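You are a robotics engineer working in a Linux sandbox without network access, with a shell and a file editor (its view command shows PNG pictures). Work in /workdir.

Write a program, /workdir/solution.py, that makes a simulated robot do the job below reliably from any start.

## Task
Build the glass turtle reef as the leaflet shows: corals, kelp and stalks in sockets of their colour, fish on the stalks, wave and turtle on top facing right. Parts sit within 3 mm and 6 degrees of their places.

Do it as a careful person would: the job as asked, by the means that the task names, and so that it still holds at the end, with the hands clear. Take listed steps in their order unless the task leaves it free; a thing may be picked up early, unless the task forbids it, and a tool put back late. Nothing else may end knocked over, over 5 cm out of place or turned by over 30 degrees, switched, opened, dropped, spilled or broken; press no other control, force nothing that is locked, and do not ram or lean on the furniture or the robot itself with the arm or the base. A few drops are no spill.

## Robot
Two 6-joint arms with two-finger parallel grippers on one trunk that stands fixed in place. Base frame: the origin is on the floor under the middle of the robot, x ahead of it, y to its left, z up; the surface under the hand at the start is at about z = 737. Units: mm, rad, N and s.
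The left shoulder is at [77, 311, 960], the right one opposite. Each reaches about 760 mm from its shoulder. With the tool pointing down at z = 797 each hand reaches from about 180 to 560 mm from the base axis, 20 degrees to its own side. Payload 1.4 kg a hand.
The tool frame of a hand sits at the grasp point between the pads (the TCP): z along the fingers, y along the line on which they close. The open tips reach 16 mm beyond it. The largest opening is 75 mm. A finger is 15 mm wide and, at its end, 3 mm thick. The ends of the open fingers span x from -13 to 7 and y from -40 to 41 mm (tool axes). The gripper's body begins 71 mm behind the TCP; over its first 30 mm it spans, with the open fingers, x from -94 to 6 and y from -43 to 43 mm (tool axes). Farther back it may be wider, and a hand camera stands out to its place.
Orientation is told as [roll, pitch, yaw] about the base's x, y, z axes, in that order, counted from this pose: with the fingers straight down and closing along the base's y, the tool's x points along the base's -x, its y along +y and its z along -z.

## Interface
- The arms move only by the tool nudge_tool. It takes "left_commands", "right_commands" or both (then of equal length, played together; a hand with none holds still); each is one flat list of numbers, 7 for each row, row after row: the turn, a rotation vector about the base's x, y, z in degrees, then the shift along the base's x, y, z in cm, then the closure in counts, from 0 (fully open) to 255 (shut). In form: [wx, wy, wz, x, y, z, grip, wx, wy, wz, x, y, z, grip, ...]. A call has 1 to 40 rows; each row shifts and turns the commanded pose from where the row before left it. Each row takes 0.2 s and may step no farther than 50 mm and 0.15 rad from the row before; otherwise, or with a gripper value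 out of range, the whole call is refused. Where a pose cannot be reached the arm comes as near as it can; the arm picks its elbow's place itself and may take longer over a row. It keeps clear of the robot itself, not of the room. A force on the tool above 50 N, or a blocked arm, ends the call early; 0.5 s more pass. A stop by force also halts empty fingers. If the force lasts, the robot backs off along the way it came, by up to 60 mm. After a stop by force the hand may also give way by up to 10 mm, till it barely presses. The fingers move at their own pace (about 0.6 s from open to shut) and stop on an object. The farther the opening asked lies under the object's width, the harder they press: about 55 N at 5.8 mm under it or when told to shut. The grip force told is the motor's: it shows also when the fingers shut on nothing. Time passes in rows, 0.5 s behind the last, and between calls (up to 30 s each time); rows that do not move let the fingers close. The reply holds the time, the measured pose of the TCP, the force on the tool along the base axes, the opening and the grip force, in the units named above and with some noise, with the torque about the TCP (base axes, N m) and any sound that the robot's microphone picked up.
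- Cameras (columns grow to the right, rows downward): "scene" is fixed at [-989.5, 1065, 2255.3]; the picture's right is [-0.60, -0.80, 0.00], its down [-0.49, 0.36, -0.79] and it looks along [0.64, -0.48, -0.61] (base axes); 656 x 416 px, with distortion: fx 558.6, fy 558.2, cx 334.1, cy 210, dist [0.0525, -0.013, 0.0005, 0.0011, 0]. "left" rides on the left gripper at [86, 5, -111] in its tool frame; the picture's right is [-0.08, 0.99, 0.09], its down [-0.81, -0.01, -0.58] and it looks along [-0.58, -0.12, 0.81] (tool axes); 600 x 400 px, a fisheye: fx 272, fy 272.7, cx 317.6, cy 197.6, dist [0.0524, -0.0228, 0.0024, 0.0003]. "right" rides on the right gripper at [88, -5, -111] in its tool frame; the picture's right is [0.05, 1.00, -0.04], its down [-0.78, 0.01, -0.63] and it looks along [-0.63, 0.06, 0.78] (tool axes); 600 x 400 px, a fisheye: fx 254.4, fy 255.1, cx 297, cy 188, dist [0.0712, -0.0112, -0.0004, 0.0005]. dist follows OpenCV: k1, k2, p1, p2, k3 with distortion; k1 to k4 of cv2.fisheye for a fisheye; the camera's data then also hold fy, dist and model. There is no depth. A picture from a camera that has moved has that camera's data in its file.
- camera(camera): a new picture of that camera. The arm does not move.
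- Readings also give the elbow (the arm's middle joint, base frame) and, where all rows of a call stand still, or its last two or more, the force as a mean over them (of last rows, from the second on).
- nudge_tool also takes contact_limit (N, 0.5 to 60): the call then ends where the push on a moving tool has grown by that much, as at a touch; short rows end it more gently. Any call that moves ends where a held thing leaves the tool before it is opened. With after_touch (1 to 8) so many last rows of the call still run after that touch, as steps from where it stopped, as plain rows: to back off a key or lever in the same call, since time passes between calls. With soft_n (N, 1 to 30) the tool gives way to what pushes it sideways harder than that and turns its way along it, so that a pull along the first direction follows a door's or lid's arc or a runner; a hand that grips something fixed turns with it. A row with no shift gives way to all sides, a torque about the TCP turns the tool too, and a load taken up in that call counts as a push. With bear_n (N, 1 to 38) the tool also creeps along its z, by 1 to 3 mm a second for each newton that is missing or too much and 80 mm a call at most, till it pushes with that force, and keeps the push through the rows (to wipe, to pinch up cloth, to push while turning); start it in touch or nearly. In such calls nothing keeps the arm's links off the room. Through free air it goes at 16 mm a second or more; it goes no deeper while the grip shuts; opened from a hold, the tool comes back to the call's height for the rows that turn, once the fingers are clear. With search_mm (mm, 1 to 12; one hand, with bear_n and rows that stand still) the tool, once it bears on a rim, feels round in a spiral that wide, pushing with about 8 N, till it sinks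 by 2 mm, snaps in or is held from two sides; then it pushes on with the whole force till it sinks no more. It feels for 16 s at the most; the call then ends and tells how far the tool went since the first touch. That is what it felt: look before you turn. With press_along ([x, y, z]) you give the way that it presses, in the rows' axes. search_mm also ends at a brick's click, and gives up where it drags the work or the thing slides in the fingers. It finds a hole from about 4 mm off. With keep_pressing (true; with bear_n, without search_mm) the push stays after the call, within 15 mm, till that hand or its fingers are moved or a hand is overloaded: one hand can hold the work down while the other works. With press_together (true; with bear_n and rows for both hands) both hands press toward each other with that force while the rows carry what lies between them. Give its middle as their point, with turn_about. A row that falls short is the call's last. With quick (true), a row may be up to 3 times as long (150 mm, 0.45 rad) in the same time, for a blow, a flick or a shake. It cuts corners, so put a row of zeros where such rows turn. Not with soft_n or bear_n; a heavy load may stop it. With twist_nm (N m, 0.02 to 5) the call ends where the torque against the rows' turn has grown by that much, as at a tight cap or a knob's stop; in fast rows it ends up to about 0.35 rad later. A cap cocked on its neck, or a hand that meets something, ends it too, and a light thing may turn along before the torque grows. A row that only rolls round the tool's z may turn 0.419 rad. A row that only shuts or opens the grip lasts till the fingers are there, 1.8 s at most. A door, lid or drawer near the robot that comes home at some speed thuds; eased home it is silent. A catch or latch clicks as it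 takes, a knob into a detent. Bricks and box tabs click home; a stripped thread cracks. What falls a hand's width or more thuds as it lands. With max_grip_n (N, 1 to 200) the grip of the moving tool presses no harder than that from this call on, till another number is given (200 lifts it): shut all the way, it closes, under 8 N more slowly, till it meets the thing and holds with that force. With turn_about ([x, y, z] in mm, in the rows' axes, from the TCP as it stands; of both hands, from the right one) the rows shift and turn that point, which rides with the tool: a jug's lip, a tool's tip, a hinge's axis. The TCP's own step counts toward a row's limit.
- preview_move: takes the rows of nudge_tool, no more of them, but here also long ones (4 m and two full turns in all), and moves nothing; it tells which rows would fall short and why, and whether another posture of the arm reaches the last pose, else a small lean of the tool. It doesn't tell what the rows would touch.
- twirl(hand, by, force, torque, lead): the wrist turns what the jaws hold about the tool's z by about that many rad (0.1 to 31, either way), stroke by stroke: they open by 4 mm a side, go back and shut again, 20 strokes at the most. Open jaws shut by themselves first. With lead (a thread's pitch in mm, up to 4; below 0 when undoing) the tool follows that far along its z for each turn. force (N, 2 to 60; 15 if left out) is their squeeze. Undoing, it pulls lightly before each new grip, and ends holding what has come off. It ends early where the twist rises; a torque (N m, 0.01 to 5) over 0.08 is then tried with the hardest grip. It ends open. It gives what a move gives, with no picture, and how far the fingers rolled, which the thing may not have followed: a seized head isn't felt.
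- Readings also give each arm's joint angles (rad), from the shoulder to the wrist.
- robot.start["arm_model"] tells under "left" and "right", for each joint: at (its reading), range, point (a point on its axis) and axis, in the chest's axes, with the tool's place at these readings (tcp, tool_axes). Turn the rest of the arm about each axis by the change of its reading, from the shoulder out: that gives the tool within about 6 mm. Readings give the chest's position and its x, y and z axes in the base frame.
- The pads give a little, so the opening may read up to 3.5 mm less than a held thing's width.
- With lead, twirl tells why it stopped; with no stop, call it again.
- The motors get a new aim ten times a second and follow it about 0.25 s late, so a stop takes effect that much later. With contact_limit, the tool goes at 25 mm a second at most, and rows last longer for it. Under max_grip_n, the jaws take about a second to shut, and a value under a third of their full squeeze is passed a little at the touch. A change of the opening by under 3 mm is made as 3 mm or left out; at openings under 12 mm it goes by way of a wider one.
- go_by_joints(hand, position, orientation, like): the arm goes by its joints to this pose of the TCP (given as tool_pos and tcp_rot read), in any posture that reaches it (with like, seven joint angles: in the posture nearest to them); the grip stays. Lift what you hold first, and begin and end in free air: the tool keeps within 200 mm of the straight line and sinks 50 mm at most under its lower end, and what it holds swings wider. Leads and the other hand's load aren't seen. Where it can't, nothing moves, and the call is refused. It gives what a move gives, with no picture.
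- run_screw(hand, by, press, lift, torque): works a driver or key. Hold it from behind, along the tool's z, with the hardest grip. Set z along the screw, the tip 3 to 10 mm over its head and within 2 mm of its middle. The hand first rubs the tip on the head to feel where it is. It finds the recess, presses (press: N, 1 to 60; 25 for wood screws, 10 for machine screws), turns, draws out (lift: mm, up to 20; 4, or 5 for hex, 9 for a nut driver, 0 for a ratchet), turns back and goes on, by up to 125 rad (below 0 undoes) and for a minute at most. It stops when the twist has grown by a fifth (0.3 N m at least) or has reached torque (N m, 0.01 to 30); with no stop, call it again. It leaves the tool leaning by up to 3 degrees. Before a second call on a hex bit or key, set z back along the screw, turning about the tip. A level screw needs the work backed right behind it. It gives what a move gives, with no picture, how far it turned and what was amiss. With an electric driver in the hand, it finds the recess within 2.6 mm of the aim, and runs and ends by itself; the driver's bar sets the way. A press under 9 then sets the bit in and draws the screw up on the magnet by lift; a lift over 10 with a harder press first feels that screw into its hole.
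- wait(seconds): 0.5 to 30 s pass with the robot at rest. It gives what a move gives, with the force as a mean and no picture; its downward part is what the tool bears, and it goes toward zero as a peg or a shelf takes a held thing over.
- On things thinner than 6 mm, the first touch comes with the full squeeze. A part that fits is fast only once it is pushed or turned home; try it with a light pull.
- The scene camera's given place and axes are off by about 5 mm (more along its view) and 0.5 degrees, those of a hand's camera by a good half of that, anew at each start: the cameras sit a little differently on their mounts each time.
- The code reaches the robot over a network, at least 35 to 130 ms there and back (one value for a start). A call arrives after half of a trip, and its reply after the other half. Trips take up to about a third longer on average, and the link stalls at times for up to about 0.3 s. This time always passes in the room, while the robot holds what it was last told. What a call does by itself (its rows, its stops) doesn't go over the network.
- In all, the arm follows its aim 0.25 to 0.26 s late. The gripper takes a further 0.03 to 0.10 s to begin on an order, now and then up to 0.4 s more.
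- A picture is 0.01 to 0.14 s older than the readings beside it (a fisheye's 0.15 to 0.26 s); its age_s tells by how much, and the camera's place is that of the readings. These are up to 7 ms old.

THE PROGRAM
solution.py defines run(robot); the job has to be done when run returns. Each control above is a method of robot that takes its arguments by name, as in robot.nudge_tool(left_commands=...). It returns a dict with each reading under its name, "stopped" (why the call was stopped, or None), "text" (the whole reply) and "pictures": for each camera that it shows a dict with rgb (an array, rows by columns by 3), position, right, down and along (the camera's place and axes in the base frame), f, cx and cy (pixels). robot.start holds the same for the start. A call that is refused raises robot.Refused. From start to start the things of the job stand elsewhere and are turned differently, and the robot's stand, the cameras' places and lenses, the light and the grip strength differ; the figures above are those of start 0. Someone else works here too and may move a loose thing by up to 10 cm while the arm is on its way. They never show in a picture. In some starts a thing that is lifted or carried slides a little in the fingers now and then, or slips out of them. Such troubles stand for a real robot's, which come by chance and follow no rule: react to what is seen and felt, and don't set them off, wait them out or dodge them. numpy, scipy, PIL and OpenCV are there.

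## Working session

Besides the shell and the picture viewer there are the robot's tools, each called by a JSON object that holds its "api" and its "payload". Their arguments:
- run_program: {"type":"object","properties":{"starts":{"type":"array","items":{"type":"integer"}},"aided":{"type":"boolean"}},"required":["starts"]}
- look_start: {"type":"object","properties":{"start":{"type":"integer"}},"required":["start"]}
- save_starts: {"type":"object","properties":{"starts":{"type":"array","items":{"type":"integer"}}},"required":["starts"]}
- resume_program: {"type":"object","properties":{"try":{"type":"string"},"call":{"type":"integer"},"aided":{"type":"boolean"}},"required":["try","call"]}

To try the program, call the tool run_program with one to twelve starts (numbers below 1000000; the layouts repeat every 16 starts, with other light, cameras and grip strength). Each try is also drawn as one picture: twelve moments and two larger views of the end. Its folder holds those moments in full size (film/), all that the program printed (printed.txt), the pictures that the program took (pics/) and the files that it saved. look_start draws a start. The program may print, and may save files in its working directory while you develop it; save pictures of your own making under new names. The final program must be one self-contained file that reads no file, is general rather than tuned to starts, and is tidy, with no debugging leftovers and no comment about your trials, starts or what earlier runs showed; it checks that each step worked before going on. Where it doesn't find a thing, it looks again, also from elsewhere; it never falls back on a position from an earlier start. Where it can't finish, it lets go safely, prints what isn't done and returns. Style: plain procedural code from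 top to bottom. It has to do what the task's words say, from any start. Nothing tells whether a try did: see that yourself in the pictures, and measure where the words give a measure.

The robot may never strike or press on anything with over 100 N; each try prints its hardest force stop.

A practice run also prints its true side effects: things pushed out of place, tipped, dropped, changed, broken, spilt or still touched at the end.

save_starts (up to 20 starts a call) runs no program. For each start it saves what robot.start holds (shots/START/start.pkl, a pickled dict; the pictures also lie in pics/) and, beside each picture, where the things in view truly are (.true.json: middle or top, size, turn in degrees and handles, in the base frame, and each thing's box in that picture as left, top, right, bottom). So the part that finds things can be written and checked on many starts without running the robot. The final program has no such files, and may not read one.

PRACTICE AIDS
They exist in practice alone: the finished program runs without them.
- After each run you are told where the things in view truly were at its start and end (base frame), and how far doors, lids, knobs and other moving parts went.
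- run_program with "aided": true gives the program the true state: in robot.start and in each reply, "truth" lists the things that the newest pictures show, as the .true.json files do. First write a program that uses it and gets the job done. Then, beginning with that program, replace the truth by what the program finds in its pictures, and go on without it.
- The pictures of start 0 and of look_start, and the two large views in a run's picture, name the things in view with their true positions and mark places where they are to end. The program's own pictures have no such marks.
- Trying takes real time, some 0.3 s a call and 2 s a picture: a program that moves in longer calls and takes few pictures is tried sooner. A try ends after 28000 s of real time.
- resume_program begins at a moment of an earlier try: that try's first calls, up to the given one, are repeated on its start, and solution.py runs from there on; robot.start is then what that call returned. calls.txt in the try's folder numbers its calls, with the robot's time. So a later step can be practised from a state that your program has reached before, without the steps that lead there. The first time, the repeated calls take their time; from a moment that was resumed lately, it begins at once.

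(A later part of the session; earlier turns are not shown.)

{"api": "run_program", "payload": {"starts": [48,49,50,52,54,55,59,61]}}

```text
start 48: the program ran to its end; ended at 2378 s after 1039 calls; force stops 0; side effects: reef wave is still touched; picture: runs/020_start48/film.png
truly, at the start (base frame, mm): brain coral middle [543.0, 255.0, 775.0], turned 19.0 degrees; anemone middle [455.0, 339.0, 777.0], turned 86.0 degrees; tube sponge middle [618.0, -72.0, 779.0], turned -102.0 degrees; fish stalk middle [575.0, -186.0, 785.0], turned -113.0 degrees; staghorn coral middle [509.0, -201.0, 780.0], turned 2.0 degrees; kelp frond middle [401.0, 275.0, 791.0], turned -88.0 degrees; tube sponge middle [477.0, 240.0, 779.0], turned -75.0 degrees; fish stalk middle [536.0, -64.0, 782.0], turned 141.0 degrees; staghorn coral middle [640.0, -171.0, 780.0], turned 16.0 degrees; kelp frond middle [412.0, 225.0, 791.0], turned -92.0 degrees; tube sponge middle [389.0, 324.0, 779.0], turned 180.0 degrees; fish stalk middle [477.0, -78.0, 782.0], turned -108.0 degrees; staghorn coral middle [564.0, -137.0, 780.0], turned -42.0 degrees; anemone middle [466.0, 290.0, 777.0], turned 79.0 degrees; brain coral middle [520.0, 354.0, 775.0], turned -88.0 degrees; little fish middle [322.0, 296.0, 771.0], turned -77.0 degrees
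truly, at the end (base frame, mm): brain coral middle [456.0, 80.0, 777.0], turned -148.0 degrees; anemone middle [456.0, 114.0, 779.0], turned -32.0 degrees; tube sponge middle [502.0, -7.0, 781.0], turned -26.0 degrees; fish stalk middle [533.0, -17.0, 788.0], turned -111.0 degrees; staghorn coral middle [563.0, -3.0, 782.0], turned 1.0 degrees; kelp frond middle [550.0, 151.0, 793.0], turned 138.0 degrees; tube sponge middle [584.0, 59.0, 781.0], turned -121.0 degrees; fish stalk middle [490.0, 168.0, 788.0], turned -147.0 degrees; staghorn coral middle [466.0, 145.0, 782.0], turned 76.0 degrees; kelp frond middle [580.0, 25.0, 793.0], turned -87.0 degrees; tube sponge middle [522.0, 170.0, 781.0], turned 165.0 degrees; fish stalk middle [581.0, 92.0, 788.0], turned -77.0 degrees; staghorn coral middle [570.0, 123.0, 782.0], turned -74.0 degrees; anemone middle [478.0, 17.0, 779.0], turned 110.0 degrees; brain coral middle [463.0, 47.0, 777.0], turned -163.0 degrees; little fish middle [582.0, 90.0, 823.0], turned 103.0 degrees
solution.py:1658: RuntimeWarning: invalid value encountered in arccos
  note("TAKE", thing["kind"], hand, "gap %.1f of %.1f" % (opening(hand), width), "lean %.0f" % np.degrees(np.arccos(-tool[2, 2])))  # DEV
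Not done, or not seen in place: wave, turtle

start 49: the program ran to its end; ended at 3405 s after 1294 calls; force stops 0; side effects: reef wave is still touched; picture: runs/020_start49/film.png
truly, at the start (base frame, mm): brain coral middle [506.0, -209.0, 781.0], turned 161.0 degrees; anemone middle [501.0, 212.0, 783.0], turned 122.0 degrees; tube sponge middle [505.0, -112.0, 785.0], turned -31.0 degrees; fish stalk middle [444.0, -231.0, 788.0], turned 149.0 degrees; staghorn coral middle [437.0, 210.0, 786.0], turned -123.0 degrees; kelp frond middle [371.0, 308.0, 796.0], turned 36.0 degrees; tube sponge middle [372.0, 259.0, 785.0], turned 69.0 degrees; fish stalk middle [438.0, -87.0, 788.0], turned 49.0 degrees; staghorn coral middle [500.0, 309.0, 786.0], turned -28.0 degrees; kelp frond middle [372.0, 210.0, 796.0], turned 154.0 degrees; tube sponge middle [441.0, -162.0, 785.0], turned 26.0 degrees; fish stalk middle [376.0, -113.0, 791.0], turned 30.0 degrees; staghorn coral middle [436.0, 309.0, 786.0], turned 160.0 degrees; anemone middle [436.0, 260.0, 783.0], turned 40.0 degrees; brain coral middle [377.0, -211.0, 781.0], turned 28.0 degrees; little fish middle [302.0, 295.0, 778.0], turned -89.0 degrees
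truly, at the end (base frame, mm): brain coral middle [380.0, 62.0, 785.0], turned -126.0 degrees; anemone middle [387.0, -3.0, 786.0], turned -105.0 degrees; tube sponge middle [464.0, 130.0, 794.0], turned -18.0 degrees; fish stalk middle [432.0, 134.0, 800.0], turned 152.0 degrees; staghorn coral middle [497.0, 76.0, 795.0], turned 99.0 degrees; kelp frond middle [485.0, 106.0, 806.0], turned -23.0 degrees; tube sponge middle [497.0, 13.0, 793.0], turned 41.0 degrees; fish stalk middle [428.0, -47.0, 795.0], turned 60.0 degrees; staghorn coral middle [462.0, -41.0, 791.0], turned -117.0 degrees; kelp frond middle [484.0, -18.0, 802.0], turned 170.0 degrees; tube sponge middle [404.0, -30.0, 788.0], turned -37.0 degrees; fish stalk middle [498.0, 44.0, 801.0], turned 12.0 degrees; staghorn coral middle [405.0, 120.0, 793.0], turned -140.0 degrees; anemone middle [388.0, 93.0, 788.0], turned -81.0 degrees; brain coral middle [379.0, 29.0, 784.0], turned 147.0 degrees; little fish middle [494.0, 38.0, 834.0], turned 88.0 degrees

start 50: the program ran to its end; ended at 1060 s after 659 calls; force stops 0; side effects: none; picture: runs/020_start50/film.png
truly, at the start (base frame, mm): brain coral middle [428.0, 260.0, 772.0], turned 163.0 degrees; anemone middle [366.0, 207.0, 775.0], turned 127.0 degrees; tube sponge middle [518.0, -162.0, 776.0], turned 33.0 degrees; fish stalk middle [458.0, -265.0, 783.0], turned -36.0 degrees; staghorn coral middle [499.0, 165.0, 777.0], turned 74.0 degrees; kelp frond middle [363.0, 256.0, 788.0], turned 123.0 degrees; tube sponge middle [523.0, -261.0, 776.0], turned -147.0 degrees; fish stalk middle [453.0, -166.0, 783.0], turned 146.0 degrees; staghorn coral middle [494.0, 264.0, 777.0], turned 168.0 degrees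; kelp frond middle [434.0, 161.0, 788.0], turned 128.0 degrees; tube sponge middle [369.0, 157.0, 776.0], turned -121.0 degrees; fish stalk middle [366.0, -175.0, 780.0], turned -95.0 degrees; staghorn coral middle [455.0, -216.0, 777.0], turned 144.0 degrees; anemone middle [431.0, 211.0, 775.0], turned -92.0 degrees; brain coral middle [393.0, -268.0, 772.0], turned 16.0 degrees; little fish middle [294.0, 240.0, 769.0], turned -87.0 degrees
truly, at the end (base frame, mm): brain coral middle [386.0, 11.0, 774.0], turned -119.0 degrees; anemone middle [392.0, 43.0, 776.0], turned 8.0 degrees; tube sponge middle [466.0, 86.0, 778.0], turned 110.0 degrees; fish stalk middle [458.0, -264.0, 783.0], turned -36.0 degrees; staghorn coral middle [477.0, -87.0, 779.0], turned 135.0 degrees; kelp frond middle [363.0, 256.0, 788.0], turned 123.0 degrees; tube sponge middle [523.0, -261.0, 776.0], turned -147.0 degrees; fish stalk middle [452.0, -165.0, 783.0], turned 146.0 degrees; staghorn coral middle [504.0, 34.0, 779.0], turned 154.0 degrees; kelp frond middle [434.0, 161.0, 788.0], turned 128.0 degrees; tube sponge middle [507.0, -30.0, 778.0], turned 149.0 degrees; fish stalk middle [366.0, -175.0, 780.0], turned -95.0 degrees; staghorn coral middle [407.0, 71.0, 779.0], turned 83.0 degrees; anemone middle [399.0, -54.0, 776.0], turned 118.0 degrees; brain coral middle [389.0, -23.0, 774.0], turned 94.0 degrees; little fish middle [294.0, 240.0, 769.0], turned -87.0 degrees
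Not done, or not seen in place: sponge, stalk, stalk, stalk, kelp, kelp, fish, fish, fish, wave, turtle

start 52: the program ran to its end; ended at 3326 s after 1328 calls; force stops 0; side effects: reef wave is still touched; picture: runs/020_start52/film.png
truly, at the start (base frame, mm): brain coral middle [524.0, 370.0, 769.0], turned -140.0 degrees; anemone middle [508.0, 468.0, 772.0], turned -20.0 degrees; tube sponge middle [581.0, 48.0, 773.0], turned -25.0 degrees; fish stalk middle [533.0, -60.0, 780.0], turned -120.0 degrees; staghorn coral middle [452.0, 408.0, 774.0], turned -110.0 degrees; kelp frond middle [387.0, 397.0, 785.0], turned 93.0 degrees; tube sponge middle [460.0, 359.0, 773.0], turned -24.0 degrees; fish stalk middle [516.0, 38.0, 780.0], turned 149.0 degrees; staghorn coral middle [525.0, -12.0, 774.0], turned 150.0 degrees; kelp frond middle [443.0, 456.0, 785.0], turned -103.0 degrees; tube sponge middle [469.0, -71.0, 773.0], turned -8.0 degrees; fish stalk middle [452.0, 48.0, 777.0], turned -100.0 degrees; staghorn coral middle [396.0, 348.0, 774.0], turned -110.0 degrees; anemone middle [379.0, 445.0, 772.0], turned -119.0 degrees; brain coral middle [597.0, -49.0, 769.0], turned -94.0 degrees; little fish middle [312.0, 421.0, 766.0], turned -80.0 degrees
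truly, at the end (base frame, mm): brain coral middle [437.0, 172.0, 771.0], turned -155.0 degrees; anemone middle [434.0, 237.0, 773.0], turned -19.0 degrees; tube sponge middle [471.0, 118.0, 775.0], turned -40.0 degrees; fish stalk middle [471.0, 289.0, 782.0], turned -28.0 degrees; staghorn coral middle [531.0, 118.0, 776.0], turned -169.0 degrees; kelp frond middle [549.0, 145.0, 786.0], turned -143.0 degrees; tube sponge middle [556.0, 177.0, 775.0], turned 21.0 degrees; fish stalk middle [501.0, 107.0, 782.0], turned -136.0 degrees; staghorn coral middle [445.0, 267.0, 776.0], turned -63.0 degrees; kelp frond middle [527.0, 269.0, 786.0], turned 90.0 degrees; tube sponge middle [502.0, 288.0, 775.0], turned -8.0 degrees; fish stalk middle [554.0, 208.0, 782.0], turned -111.0 degrees; staghorn coral middle [545.0, 241.0, 776.0], turned 130.0 degrees; anemone middle [450.0, 142.0, 773.0], turned 91.0 degrees; brain coral middle [431.0, 205.0, 771.0], turned -79.0 degrees; little fish middle [556.0, 202.0, 816.0], turned 101.0 degrees

start 54: the program ran to its end; ended at 2673 s after 1088 calls; force stops 0; side effects: none; picture: runs/020_start54/film.png
truly, at the start (base frame, mm): brain coral middle [523.0, 110.0, 769.0], turned 65.0 degrees; anemone middle [459.0, 122.0, 771.0], turned -122.0 degrees; tube sponge middle [377.0, 37.0, 773.0], turned -145.0 degrees; fish stalk middle [364.0, -390.0, 779.0], turned 23.0 degrees; staghorn coral middle [300.0, -379.0, 774.0], turned -80.0 degrees; kelp frond middle [395.0, 134.0, 784.0], turned 79.0 degrees; tube sponge middle [441.0, 25.0, 773.0], turned 169.0 degrees; fish stalk middle [394.0, -277.0, 776.0], turned 101.0 degrees; staghorn coral middle [445.0, -306.0, 774.0], turned 148.0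 degrees; kelp frond middle [386.0, 86.0, 784.0], turned 63.0 degrees; tube sponge middle [373.0, -343.0, 773.0], turned 146.0 degrees; fish stalk middle [318.0, -282.0, 779.0], turned -46.0 degrees; staghorn coral middle [505.0, 14.0, 774.0], turned -119.0 degrees; anemone middle [427.0, -402.0, 771.0], turned 0.0 degrees; brain coral middle [450.0, 74.0, 769.0], turned -94.0 degrees; little fish middle [324.0, 135.0, 765.0], turned -101.0 degrees
truly, at the end (base frame, mm): brain coral middle [360.0, -108.0, 771.0], turned -24.0 degrees; anemone middle [373.0, -78.0, 773.0], turned 119.0 degrees; tube sponge middle [467.0, -177.0, 775.0], turned -10.0 degrees; fish stalk middle [476.0, -146.0, 782.0], turned 113.0 degrees; staghorn coral middle [423.0, -224.0, 776.0], turned -81.0 degrees; kelp frond middle [472.0, -82.0, 786.0], turned 110.0 degrees; tube sponge middle [367.0, -202.0, 775.0], turned 110.0 degrees; fish stalk middle [425.0, -43.0, 782.0], turned 100.0 degrees; staghorn coral middle [478.0, -114.0, 776.0], turned 178.0 degrees; kelp frond middle [450.0, -204.0, 786.0], turned 125.0 degrees; tube sponge middle [454.0, -55.0, 775.0], turned -93.0 degrees; fish stalk middle [391.0, -224.0, 782.0], turned -45.0 degrees; staghorn coral middle [394.0, -55.0, 776.0], turned -147.0 degrees; anemone middle [356.0, -173.0, 773.0], turned -150.0 degrees; brain coral middle [354.0, -140.0, 771.0], turned -22.0 degrees; little fish middle [388.0, -224.0, 815.0], turned -9.0 degrees
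Not done, or not seen in place: wave

start 55: the program ran to its end; ended at 3098 s after 1268 calls; force stops 0; side effects: none; picture: runs/020_start55/film.png
truly, at the start (base frame, mm): brain coral middle [439.0, -411.0, 774.0], turned 47.0 degrees; anemone middle [308.0, -387.0, 776.0], turned -118.0 degrees; tube sponge middle [518.0, 16.0, 778.0], turned -25.0 degrees; fish stalk middle [373.0, -399.0, 785.0], turned 175.0 degrees; staghorn coral middle [387.0, 40.0, 779.0], turned -65.0 degrees; kelp frond middle [471.0, 127.0, 790.0], turned 51.0 degrees; tube sponge middle [452.0, 27.0, 778.0], turned -33.0 degrees; fish stalk middle [392.0, -300.0, 785.0], turned -159.0 degrees; staghorn coral middle [405.0, 139.0, 779.0], turned -108.0 degrees; kelp frond middle [382.0, -350.0, 790.0], turned 82.0 degrees; tube sponge middle [396.0, 90.0, 778.0], turned -140.0 degrees; fish stalk middle [308.0, -271.0, 782.0], turned -78.0 degrees; staghorn coral middle [461.0, 78.0, 779.0], turned 105.0 degrees; anemone middle [536.0, 115.0, 776.0], turned 70.0 degrees; brain coral middle [457.0, -313.0, 774.0], turned -133.0 degrees; little fish middle [332.0, 140.0, 771.0], turned -100.0 degrees
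truly, at the end (base frame, mm): brain coral middle [363.0, -143.0, 776.0], turned -71.0 degrees; anemone middle [366.0, -176.0, 778.0], turned -118.0 degrees; tube sponge middle [377.0, -207.0, 780.0], turned -115.0 degrees; fish stalk middle [401.0, -228.0, 787.0], turned 24.0 degrees; staghorn coral middle [491.0, -115.0, 781.0], turned 114.0 degrees; kelp frond middle [484.0, -82.0, 792.0], turned -53.0 degrees; tube sponge middle [467.0, -55.0, 780.0], turned -33.0 degrees; fish stalk middle [489.0, -148.0, 787.0], turned 19.0 degrees; staghorn coral middle [404.0, -54.0, 781.0], turned -143.0 degrees; kelp frond middle [462.0, -208.0, 792.0], turned 67.0 degrees; tube sponge middle [479.0, -179.0, 780.0], turned -169.0 degrees; fish stalk middle [436.0, -43.0, 787.0], turned -44.0 degrees; staghorn coral middle [435.0, -228.0, 781.0], turned 94.0 degrees; anemone middle [383.0, -79.0, 778.0], turned 113.0 degrees; brain coral middle [369.0, -110.0, 776.0], turned 126.0 degrees; little fish middle [438.0, -43.0, 822.0], turned 170.0 degrees
solution.py:1658: RuntimeWarning: invalid value encountered in arccos
  note("TAKE", thing["kind"], hand, "gap %.1f of %.1f" % (opening(hand), width), "lean %.0f" % np.degrees(np.arccos(-tool[2, 2])))  # DEV
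Not done, or not seen in place: wave

start 59: the program ran to its end; ended at 3357 s after 1522 calls; force stops 0; side effects: reef wave is still touched; picture: runs/020_start59/film.png
truly, at the start (base frame, mm): brain coral middle [354.0, 212.0, 787.0], turned 118.0 degrees; anemone middle [488.0, 166.0, 789.0], turned 23.0 degrees; tube sponge middle [419.0, 264.0, 791.0], turned -170.0 degrees; fish stalk middle [435.0, -264.0, 797.0], turned 179.0 degrees; staghorn coral middle [498.0, -163.0, 792.0], turned -177.0 degrees; kelp frond middle [353.0, 262.0, 802.0], turned 9.0 degrees; tube sponge middle [422.0, 164.0, 791.0], turned 160.0 degrees; fish stalk middle [446.0, -142.0, 794.0], turned 115.0 degrees; staghorn coral middle [420.0, 214.0, 792.0], turned -67.0 degrees; kelp frond middle [433.0, -215.0, 802.0], turned 37.0 degrees; tube sponge middle [356.0, 162.0, 791.0], turned 58.0 degrees; fish stalk middle [366.0, -167.0, 797.0], turned -67.0 degrees; staghorn coral middle [484.0, 266.0, 792.0], turned -107.0 degrees; anemone middle [501.0, -262.0, 789.0], turned -48.0 degrees; brain coral middle [369.0, -266.0, 787.0], turned 97.0 degrees; little fish middle [283.0, 247.0, 783.0], turned -88.0 degrees
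truly, at the end (base frame, mm): brain coral middle [370.0, 14.0, 789.0], turned 31.0 degrees; anemone middle [381.0, -51.0, 791.0], turned 158.0 degrees; tube sponge middle [452.0, 88.0, 793.0], turned 131.0 degrees; fish stalk middle [494.0, 2.0, 800.0], turned -91.0 degrees; staghorn coral middle [458.0, -86.0, 793.0], turned 33.0 degrees; kelp frond middle [476.0, 64.0, 804.0], turned -127.0 degrees; tube sponge middle [399.0, -78.0, 793.0], turned 42.0 degrees; fish stalk middle [421.0, 92.0, 800.0], turned 175.0 degrees; staghorn coral middle [489.0, 34.0, 793.0], turned 63.0 degrees; kelp frond middle [480.0, -62.0, 804.0], turned 67.0 degrees; tube sponge middle [491.0, -31.0, 793.0], turned 2.0 degrees; fish stalk middle [425.0, -93.0, 800.0], turned -142.0 degrees; staghorn coral middle [393.0, 75.0, 793.0], turned -137.0 degrees; anemone middle [377.0, 47.0, 791.0], turned -169.0 degrees; brain coral middle [372.0, -19.0, 789.0], turned 172.0 degrees; little fish middle [424.0, 92.0, 834.0], turned -179.0 degrees
Not done, or not seen in place: wave, turtle

start 61: the program ran to its end; ended at 2934 s after 1020 calls; force stops 0; side effects: none; picture: runs/020_start61/film.png
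truly, at the start (base frame, mm): brain coral middle [365.0, -241.0, 786.0], turned 16.0 degrees; anemone middle [461.0, 211.0, 788.0], turned -102.0 degrees; tube sponge middle [326.0, 199.0, 790.0], turned -4.0 degrees; fish stalk middle [432.0, -235.0, 796.0], turned 166.0 degrees; staghorn coral middle [452.0, 314.0, 791.0], turned 12.0 degrees; kelp frond middle [394.0, 205.0, 802.0], turned -112.0 degrees; tube sponge middle [317.0, 302.0, 790.0], turned -28.0 degrees; fish stalk middle [423.0, -132.0, 796.0], turned 137.0 degrees; staghorn coral middle [384.0, 308.0, 791.0], turned -119.0 degrees; kelp frond middle [491.0, -127.0, 802.0], turned 5.0 degrees; tube sponge middle [428.0, -184.0, 790.0], turned -70.0 degrees; fish stalk middle [332.0, -132.0, 794.0], turned 82.0 degrees; staghorn coral middle [500.0, -229.0, 791.0], turned 108.0 degrees; anemone middle [389.0, 256.0, 788.0], turned 138.0 degrees; brain coral middle [321.0, 251.0, 786.0], turned -156.0 degrees; little fish middle [246.0, 283.0, 782.0], turned -85.0 degrees
truly, at the end (base frame, mm): brain coral middle [349.0, 48.0, 788.0], turned 91.0 degrees; anemone middle [354.0, 82.0, 790.0], turned 107.0 degrees; tube sponge middle [477.0, 9.0, 792.0], turned -122.0 degrees; fish stalk middle [432.0, -235.0, 796.0], turned 166.0 degrees; staghorn coral middle [470.0, 76.0, 793.0], turned -138.0 degrees; kelp frond middle [394.0, 205.0, 802.0], turned -112.0 degrees; tube sponge middle [267.0, 12.0, 770.0], turned 146.0 degrees; fish stalk middle [423.0, -132.0, 796.0], turned 137.0 degrees; staghorn coral middle [369.0, 112.0, 793.0], turned -75.0 degrees; kelp frond middle [491.0, -127.0, 802.0], turned 5.0 degrees; tube sponge middle [429.0, 128.0, 792.0], turned -67.0 degrees; fish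 stalk middle [332.0, -132.0, 794.0], turned 82.0 degrees; staghorn coral middle [447.0, -49.0, 793.0], turned -42.0 degrees; anemone middle [364.0, -18.0, 790.0], turned -11.0 degrees; brain coral middle [345.0, 20.0, 790.0], turned 175.0 degrees; little fish middle [246.0, 283.0, 782.0], turned -85.0 degrees
Not done, or not seen in place: sponge, stalk, stalk, stalk, kelp, kelp, fish, fish, fish, wave, turtle
```

```bash
cd /workdir && dev/st runs/020_*
```

```text
020_start48 0anem@0:SSSTH1 1anem@51:TrrrH1 . 3brai@116:TH1TH1TrH1 4stag@210:TrH1THH1 . . 7spon@339:TH2 . . . . . 13kelp@541:THH1 . 15fish@609:TH1TH2TH 16fish@713:TH4H3 . 18wave@845:(r)x7STHccHccHHHccXXhrXXhrXXh(X)x4h(X)x4hXXrXXhXXXrXhXXXh(X)x4hXXXrrrXXhXXXrrXXhXXXhXXXhXXrXXh(X)x5h(X)x4hXXrXhXXrXXh(X)x6h(X)x4hXrrXhXXXhXXrXh=FAIL 18wave@1023:XXXhXXrXXhXXH(r)x54=FAIL 18wave@1038:(r)x60=FAIL rX real 3796 s cpu 847 s
020_start49 0anem@0:SSSTH1 1anem@50:TrH1 . 3brai@105:TrH1 . . 6stag@193:TrH1 . . . . 11stal@345:TH2 . . . 15fish@482:TXXH1 16fish@519:TrrH1TH 17fish@579:TH1X 18wave@615:STHTH3ccSccStHHH1THHH5(h)x13=FAIL 18wave@961:(h)x6Hr(h)x6HHrHrhHHrHrhhHrhh(Hr)x4h=FAIL 18wave@1115:hHrHcchHccHrHrHrHTHrHrHrXXXHXXXH(X)x5Hr(X)x5HrXXXH(X)x4Hr(X)x4Hr(X)x4HrXXXH(X)x4H(X)x5Hr(X)x4HrXXXHr(X)x4HrXXHrXXHr(X)x4Hr(X)x4Hr=FAIL XrX CUT by my own time limit XrX real 5003 s cpu 577 s
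020_start50 0anem@0:SSTH1 . 2brai@79:TXH1 3brai@108:TrH5XH5rrH5(X)x8H4 4stag@343:T(X)x8H1 5stag@378:(X)x5T(X)x8H1 6stag@420:XT(X)x8h(X)x8H1 7spon@463:(X)x10T(X)x8H1 8spon@508:(X)x23Tr(X)x7H1 9spon@566:(X)x30=FAIL 9spon@597:(X)x30=FAIL 9spon@627:(X)x30=FAIL X real 1624 s cpu 114 s
020_start52 0anem@0:SSTrH1 . . . . 5stag@175:THH1TH1TH1 6stag@272:TrH1 . . . . . . 13kelp@510:TrH1 . 15fish@569:TH2TH . . 18wave@727:STHrHTH1ThH5hhH5hhHrhHccHT(Hr)x5H(Hr)x7=FAIL 18wave@1012:HrHrrHHrHThhH5(h)x8Hr(h)x4HccHrHrhhHrHrHh=FAIL hHrHrHrHrhHrHccHrhhHrHTHrHrHrHrHrHr CUT by my own time limit hHrHrHrHrhHrHccHrhhHrHTHrHrHrHrHrHr real 5008 s cpu 502 s
020_start54 0anem@0:SSTH1 . 2brai@86:THH1TH1 3brai@154:TH2 4stag@193:TrH1 . 6stag@252:TH2 . . . 10stal@371:TXrXH1 . . . . 15fish@547:TrH1TH 16fish@611:rrTH2 . 18wave@698:(X)x4ST(Hr)x4HHccHrHrHccHccHrHrHrHHrHccHrHHrHrHrHTHrHrHrrHrHrrr=FAIL 18wave@867:(r)x6HrHHccHrHHHrHrHrHHrHHHrHrHTHTH1 . 18wave@1029:ccSccS(I)x29=FAIL  real 3595 s cpu 476 s
020_start55 0anem@0:SSTH1 1anem@49:TH1TH1TrrHH1 2brai@155:THIXTH1 3brai@212:(c)x4rccSTH1 4stag@326:TrrH1 . . . 8spon@448:TH4 . 10stal@534:cTH1 11stal@567:TrH1 . . 14kelp@661:TrrrH1 15fish@696:TrH1 16fish@733:TH3 . 18wave@830:(r)x16c(r)x8cXsSSTHTHHXDSSTXDSrrsTHr(h)x8HhHccHhhhHh(r)x4h=FAIL 18wave@1055:XrDSsTH1 19turt@1105:TrH1 16fish@1135:(r)x16ccSTH 17fish@1209:TH 18wave@1242:ccS(I)x29=FAIL  real 3871 s cpu 506 s
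020_start59 0anem@0:(X)x4SSTH1 . . 3brai@126:TrHH2TH1 4stag@205:TrH1TH2 . . 7spon@334:TH2 . . . 11stal@472:ThH1 . 13kelp@547:TrrH1 . 15fish@608:TrH4H1TH4H4H1TH1 . 17fish@832:TH2 18wave@878:STHrHrHrHXXHrHTH5HHtH5H5HHrHHrHHrHT(h)x6HccHrhH=FAIL 18wave@1217:hhHtHr(h)x11HccHrHrhHhHtXhHhhhHrhh=FAIL 18wave@1385:(h)x9HHrHrH(h)x9HrhHhhhHh=FAIL  real 4763 s cpu 539 s
020_start61 0anem@0:(X)x4SSTH1 . 2brai@104:TH3 . . . . 7spon@280:TH3THHIXSTH1 . 9spon@418:I(r)x8IIrrIISISIIIrISIIIrr(IS)x5IISIrISISIIIS(I)x4S=FAIL 9spon@609:ISIr(IS)x4(I)x5(SI)x7rSIrrrSISISIISIISISIIISIS=FAIL 9spon@805:IrI(X)x8SIrrSIS(I)x4SIISISIIr(SI)x5ISISI(r)x4SIrISISIISIIISI=FAIL  real 3404 s cpu 761 s
```

View /workdir/runs/020_start54/film.png

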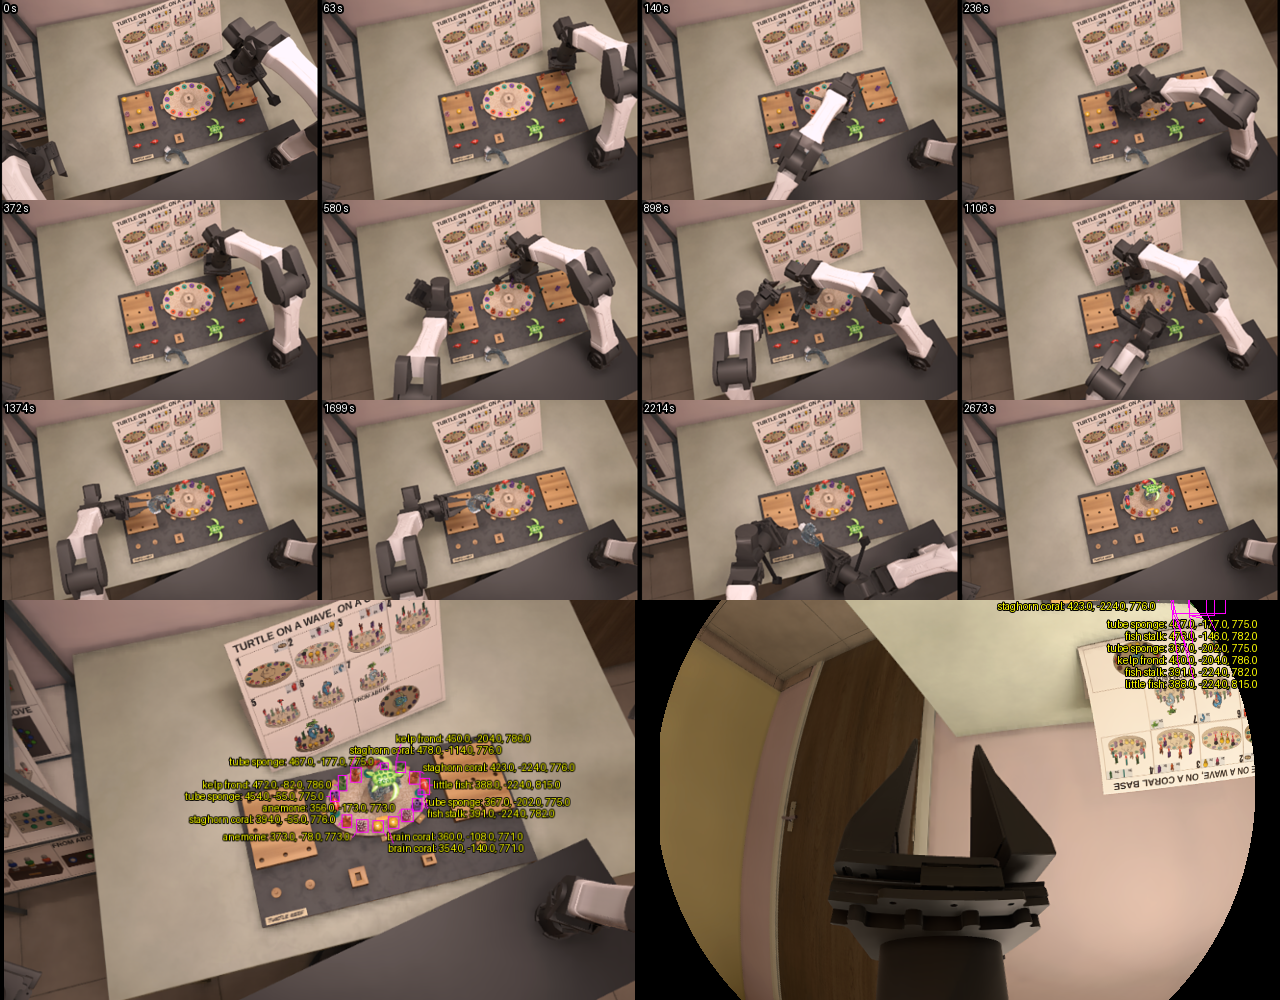

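```bash
cd /workdir && for s in 48 49 50 54 59 61; do echo == $s; grep " move" runs/020_start$s/notes.txt | awk -F'gap' '{print $2}' | sed -E 's/[-0-9.]+/N/g' | cut -c1-200| sort | uniq -c | sort -rn | head -5; done; sed -n '/^\[79\]/,/^\[125\]/p' runs/020_start50/notes.txt | sed -E 's/ +/ /g' | cut -c1-230
```

```text
== 48
    731  N N  
     89  N N  {'hardest press of base, trunk or arm so far': 'N N'}
      1  N N  {'the left wrist leant on something, up to N N': '', 'hardest press of base, trunk or arm so far': 'N N'}
      1  N N  {'the left forearm leant on something, up to N N': '', 'hardest press of base, trunk or arm so far': 'N N'}
      1  N N  {'left hand out of reach, approached as far as the arm can': "row N (row N: the arm would meet the robot's body; short by N mm and N rad)", 'the left forearm leant on something, up to N N': '', 
== 49
    903  N N  
     52  N N  {'hardest press of base, trunk or arm so far': 'N N'}
      9  N N  {'the right forearm leant on something, up to N N': '', 'hardest press of base, trunk or arm so far': 'N N'}
      5  N N  {'right hand out of reach, approached as far as the arm can': "row N (row N: the arm would meet the robot's body; short by N mm and N rad)", 'the right forearm leant on something, up to N N': ''
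      2  N N stopped in row N (right hand): the arm was blocked (forearm on the robot's body); the commanded pose is now the measured one {'the right forearm leant on something, up to N N': '', 'hardest press
== 50
    422  N N  
    183  N N  {'right hand out of reach, approached as far as the arm can': 'row N (row N: joint N at its end (N is at the shoulder); short by N mm and N rad)'}
      2  N N  {'right hand out of reach, approached as far as the arm can': "row N (row N: the arm would meet the robot's body; short by N mm and N rad)"}
      1  N N  {'right hand out of reach, approached as far as the arm can': "row N (row N: the arm can't take that pose from this posture; short by N mm and N rad)"}
      1  N N  {'left hand out of reach, approached as far as the arm can': "row N (row N: the arm would meet the robot's body; short by N mm and N rad)"}
== 54
    821  N N  
      3  N N  {'right hand out of reach, approached as far as the arm can': "row N (row N: the arm would meet the robot's body; short by N mm and N rad)", 'the right forearm leant on something, up to N N': ''
      1  N N  {'the right forearm leant on something, up to N N': ''}
      1  N N  {'left hand out of reach, approached as far as the arm can': 'row N (row N: joint N at its end (N is at the shoulder); short by N mm and N rad)'}
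      1  N N  {'left hand out of reach, approached as far as the arm can': "row N (row N: the arm can't take that pose from this posture; short by N mm and N rad)"}
== 59
   1188  N N  
      2  N N  {'right hand out of reach, approached as far as the arm can': 'row N (row N: joint N at its end (N is at the shoulder); short by N mm and N rad)'}
      2  N N  {'right hand out of reach, approached as far as the arm can': "row N (row N: the arm would meet the robot's body; short by N mm and N rad)"}
      2  N N  {'left hand out of reach, approached as far as the arm can': "row N (row N: the arm would meet the robot's body; short by N mm and N rad)"}
      1  N N  {'right hand out of reach, approached as far as the arm can': 'row N (row N: joint N, N at its end (N is at the shoulder); short by N mm and N rad)'}
== 61
    668  N N  
      8  N N  {'left hand out of reach, approached as far as the arm can': 'row N (row N: the arm would meet the other arm; short by N mm and N rad)'}
      2  N N  {'right hand out of reach, approached as far as the arm can': "row N (row N: the arm would meet the robot's body; short by N mm and N rad)"}
      2  N N  {'left hand out of reach, approached as far as the arm can': "row N (row N: the arm would meet the robot's body; short by N mm and N rad)"}
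      1  N N stopped in row N (left hand): the force on the tool changed by as much as was asked; the commanded pose now lies on the row's line, as far along as the tool got 
[79] look right 378/469 [ 0. -0.01 -0.04 -0.41 -0.25 0.29] 
[79] CONFIRM anemone 2 share 0.92 [0. 0. 0. 0. 0. 0.]
[79] STEP 1 True
[79] PLAN 2 brain 0.4 [ -65.29 -262.15 4.45] ['right', 21.977999999999998, None, '']
[79] route right 1 1.4 14 [5 5]
[80] move right 17 at [ -67. -261.61 85.49] lag [ 0.37 0.1 -1.78] 0.3 F [-0.8, 0.5, 0.7] gap 32.0 0.0 
[81] look right 332/398 [ 0.05 -0.01 -0.17 -0.06 -1.6 0.43] 
[81] CONFIRM brain 1 share 0.92 [0. 0. 0. 0. 0. 0.]
[82] move right 9 at [ -67.84 -262.57 40.3 ] lag [ 1.29 0.33 -1.57] 0.3 F [-0.5, 0.0, 0.7] gap 32.0 0.1 
[83] move right 2 at [ -67.08 -261.73 38.01] lag [ 1.64 -0.18 -0.58] 0.3 F [-2.1, 0.1, 0.5] gap 32.0 0.1 
[84] move right 3 at [ -66.44 -262.17 37.67] lag [ 0.94 0.42 -0.28] 0.2 F [0.7, 0.5, 0.1] gap 20.9 15.5 
[84] TAKE brain right gap 20.9 of 22.0 lean 0
[85] move right 3 at [ -66.35 -262.4 37.76] lag [ 0.84 0.62 -0.38] 0.3 F [0.4, -0.2, 0.9] gap 20.5 35.1 
[86] move right 8 at [ -66.61 -262.47 67.57] lag [1.04 0.52 1.92] 0.4 F [1.2, -0.3, -1.4] gap 20.5 35.1 
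[86] PLAN 2 brain 0.4 [ -65.54 -262.5 34.26] [None, None, True, array([-55.88, -17.06, 6.95])]
[86] route left 0 2.8 28 [5 5]
[87] move left 28 at [-130.32 496.76 314.47] lag [-0.94 -1.09 0.13] 0.4 F [0.9, 0.7, 1.1] gap 30.2 0.1 
[87] route right 3 4.4 19 [5 5]
[88] move right 22 at [-57.75 -18.53 65.12] lag [ 1.9 -0.02 -0.3 ] 0.2 F [-2.1, -2.4, 0.3] gap 20.5 35.8 
[89] look right 274/315 [ 0.07 0.22 0.12 -0.06 0.01 -0.47] 
[89] route left 5 6.6 66 [5 5]
[90] move left 40 at [-232.46 47.23 381.52] lag [ 0.15 1.53 -0.98] 0.3 F [0.1, -1.0, 1.0] gap 30.2 0.1 
[91] move left 29 at [-436.48 45.77 294.59] lag [ 269.53 -11.97 -231.2 ] 62.0 F [0.4, 0.5, 0.1] gap 30.2 0.1 {'left hand out of reach, approached as far as the arm can': "row 10 (row 10: the arm would meet the robot's body; short 
[91] route left 0 1.6 16 [5 5]
[92] move left 19 at [-151.88 71.02 99.36] lag [ 0.67 -2.24 -0.09] 0.5 F [-1.8, 0.9, 0.0] gap 30.2 0.0 
[93] look left 167/210 [-0.02 -0.07 0.06 0.92 -0.17 0.01] 
[93] HELD brain 2 share 0.58 [-0.33 -1.43 -0.08 0.84 0.45 2.5 ]
[94] move right 4 at [-57.07 -19.36 57.56] lag [ 0.69 0.73 -0.79] 0.4 F [-1.3, -2.4, -0.1] gap 20.5 35.3 
[95] move right 1 at [-57.15 -19.37 55.98] lag [ 1.29 1.21 -0.7 ] 0.4 F [-1.4, -1.2, -0.3] gap 20.5 35.1 
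[96] move right 1 at [-56.9 -19.18 53.77] lag [ 1.59 1.64 -0. ] 0.4 F [-2.1, -1.3, 0.5] gap 20.5 35.7 
[97] move right 1 at [-56.23 -18.66 52.36] lag [ 1.14 1.75 -0.1 ] 0.4 F [-2.3, -1.9, -0.6] gap 20.5 35.1 
[98] move right 3 at [-55.49 -18.69 49.77] lag [ 0.44 1.65 -1. ] 0.4 F [-0.6, -0.8, -0.1] gap 20.5 35.1 
[99] move right 3 at [-56.05 -18.82 46.81] lag [ 1.14 1.65 -0.6 ] 0.4 F [-0.7, -1.2, -0.8] gap 20.5 35.2 
[100] move right 3 at [-55.92 -18.46 44.3 ] lag [ 1.14 1.15 -1.1 ] 0.3 F [-0.6, 0.5, 0.7] gap 20.5 35.3 
[101] move right 3 at [-55.84 -18.42 42.7 ] lag [ 0.84 1.35 -2. ] 0.3 F [-0.6, 0.0, 0.2] gap 20.5 35.5 
[102] move right 2 at [-56.04 -18.63 39.4 ] lag [ 1.04 1.55 -0.3 ] 0.3 F [-1.9, -0.5, 0.2] gap 20.5 34.8 
[103] move right 3 at [-56.19 -18.78 38.51] lag [ 1.24 1.65 -2.7 ] 0.3 F [-0.5, 0.3, 2.4] gap 20.5 35.2 
[103] TAP brain 0 [ 0.11 -0.17 2.07] [ 0.05 -0.24 -11.79] [-0.5, 0.3, 2.4]
[104] move right 2 at [-56.57 -19.01 38.98] lag [ 0.3 0.3 -0.5] 0.3 F [2.2, 2.1, 5.0] gap 20.5 35.4 
[105] move right 3 at [-55.98 -19.42 39.02] lag [-0.3 0.7 -0.5] 0.1 F [-2.2, -2.1, 0.2] gap 30.6 0.0 
[106] move right 10 at [-55.98 -19.78 81.61] lag [1.03 0.4 2.46] 0.3 F [1.2, 1.7, -1.1] gap 30.6 0.1 
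[107] look right 308/349 [-0.03 0.11 0.05 0.3 -0.54 -1.09] 
[108] look left 210/264 [-0.05 -0.05 0.08 0.66 -0.01 0.07] 
[108] CONFIRM brain 2 share 0.85 [0. 0. 0. 0. 0. 0.]
[108] STEP 2 True
[108] PLAN 3 brain 0.4 [ 0. 262.15 4.45] ['left', 21.977999999999998, None, '']
[108] route right 0 2.9 29 [5 5]
[109] move right 29 at [-182.79 -474.39 314.25] lag [2.06 1.59 0.73] 0.4 F [1.7, -0.7, 1.3] gap 30.6 0.0 
[109] route left 0 2.0 20 [5 5]
[110] move left 23 at [ -1.22 264.07 84.08] lag [-0.03 -2.53 -0.37] 0.6 F [0.4, -0.3, 0.6] gap 30.2 0.0 
[111] look left 359/405 [ 0.01 -0.05 0.28 0.23 1.19 0.06] 
[111] CONFIRM brain 1 share 0.87 [0. 0. 0. 0. 0. 0.]
[112] move left 9 at [ -1.39 264.63 39.87] lag [ 0.25 -2.52 -1.15] 0.5 F [0.4, 0.1, 0.0] gap 30.2 0.1 
[113] move left 2 at [ -2.16 262.87 38.27] lag [ 1.2 -2.53 -0.5 ] 0.6 F [-1.0, 0.8, 0.4] gap 30.2 0.0 
[114] move left 2 at [ -1.87 262.72 38.57] lag [ 1.74 -2.91 -0.48] 0.6 F [-1.4, 0.0, -0.4] gap 30.2 0.0 
[115] move left 3 at [ 0.3 262.18 38.76] lag [-0.46 -2.51 -0.68] 0.4 F [1.8, -0.4, 3.6] gap 20.9 14.0 
[115] TAKE brain left gap 20.9 of 22.0 lean 0
[116] move left 3 at [ 0.18 262.19 38.66] lag [-0.36 -2.71 -0.58] 0.4 F [-0.4, -0.1, 1.5] gap 20.9 35.3 
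[117] move left 8 at [ -1.41 262.4 68.23] lag [ 1.24 -2.51 1.82] 0.6 F [-0.6, 0.8, -0.8] gap 20.9 34.9 
[117] PLAN 3 brain 0.4 [ -1.64 262.36 34.02] [None, None, True, array([-55.99, 16.23, 6.95])]
[117] route left 3 4.7 21 [5 5]
[118] move left 24 at [-55.47 20.47 66.82] lag [ 0.13 -3.93 -1.04] 0.3 F [-3.1, 3.1, 0.0] gap 20.9 36.2 
[119] look left 270/303 [-0.04 0.03 -0.18 -1.32 -0.48 0.28] 
[119] route right 89 inf None [5 5]
[119] route right 6 4.0 40 [5 5]
[120] move right 40 at [-176.53 -1.67 80.14] lag [ 0.05 1.81 -1.55] 0.5 F [-0.3, -0.9, 0.6] gap 30.6 0.1 
[121] move right 3 at [-176.51 -1.78 80.05] lag [ 0.05 1.91 -1.45] 0.5 F [-0.8, 0.3, 0.2] gap 30.6 0.0 
[122] look right 149/251 [-0.03 -0.1 0.2 0.65 0.16 0.44] 
[122] HELD brain 2 share 0.71 [-1.19 -1.27 0.21 0.3 -3.07 3.62]
[123] move left 5 at [-56.56 20.1 57.54] lag [ 0.31 -2.4 -0.8 ] 0.2 F [-2.0, 1.7, -0.1] gap 20.9 34.7 
[124] move left 1 at [-55.61 19.16 55.33] lag [ 0.16 -2.52 -0.11] 0.2 F [-2.2, 1.5, -0.4] gap 20.9 34.9 
[125] move left 1 at [-55.69 19.26 54.44] lag [ 0.61 -2.82 -0.71] 0.2 F [-2.3, 0.9, -0.3] gap 20.9 34.3 
```

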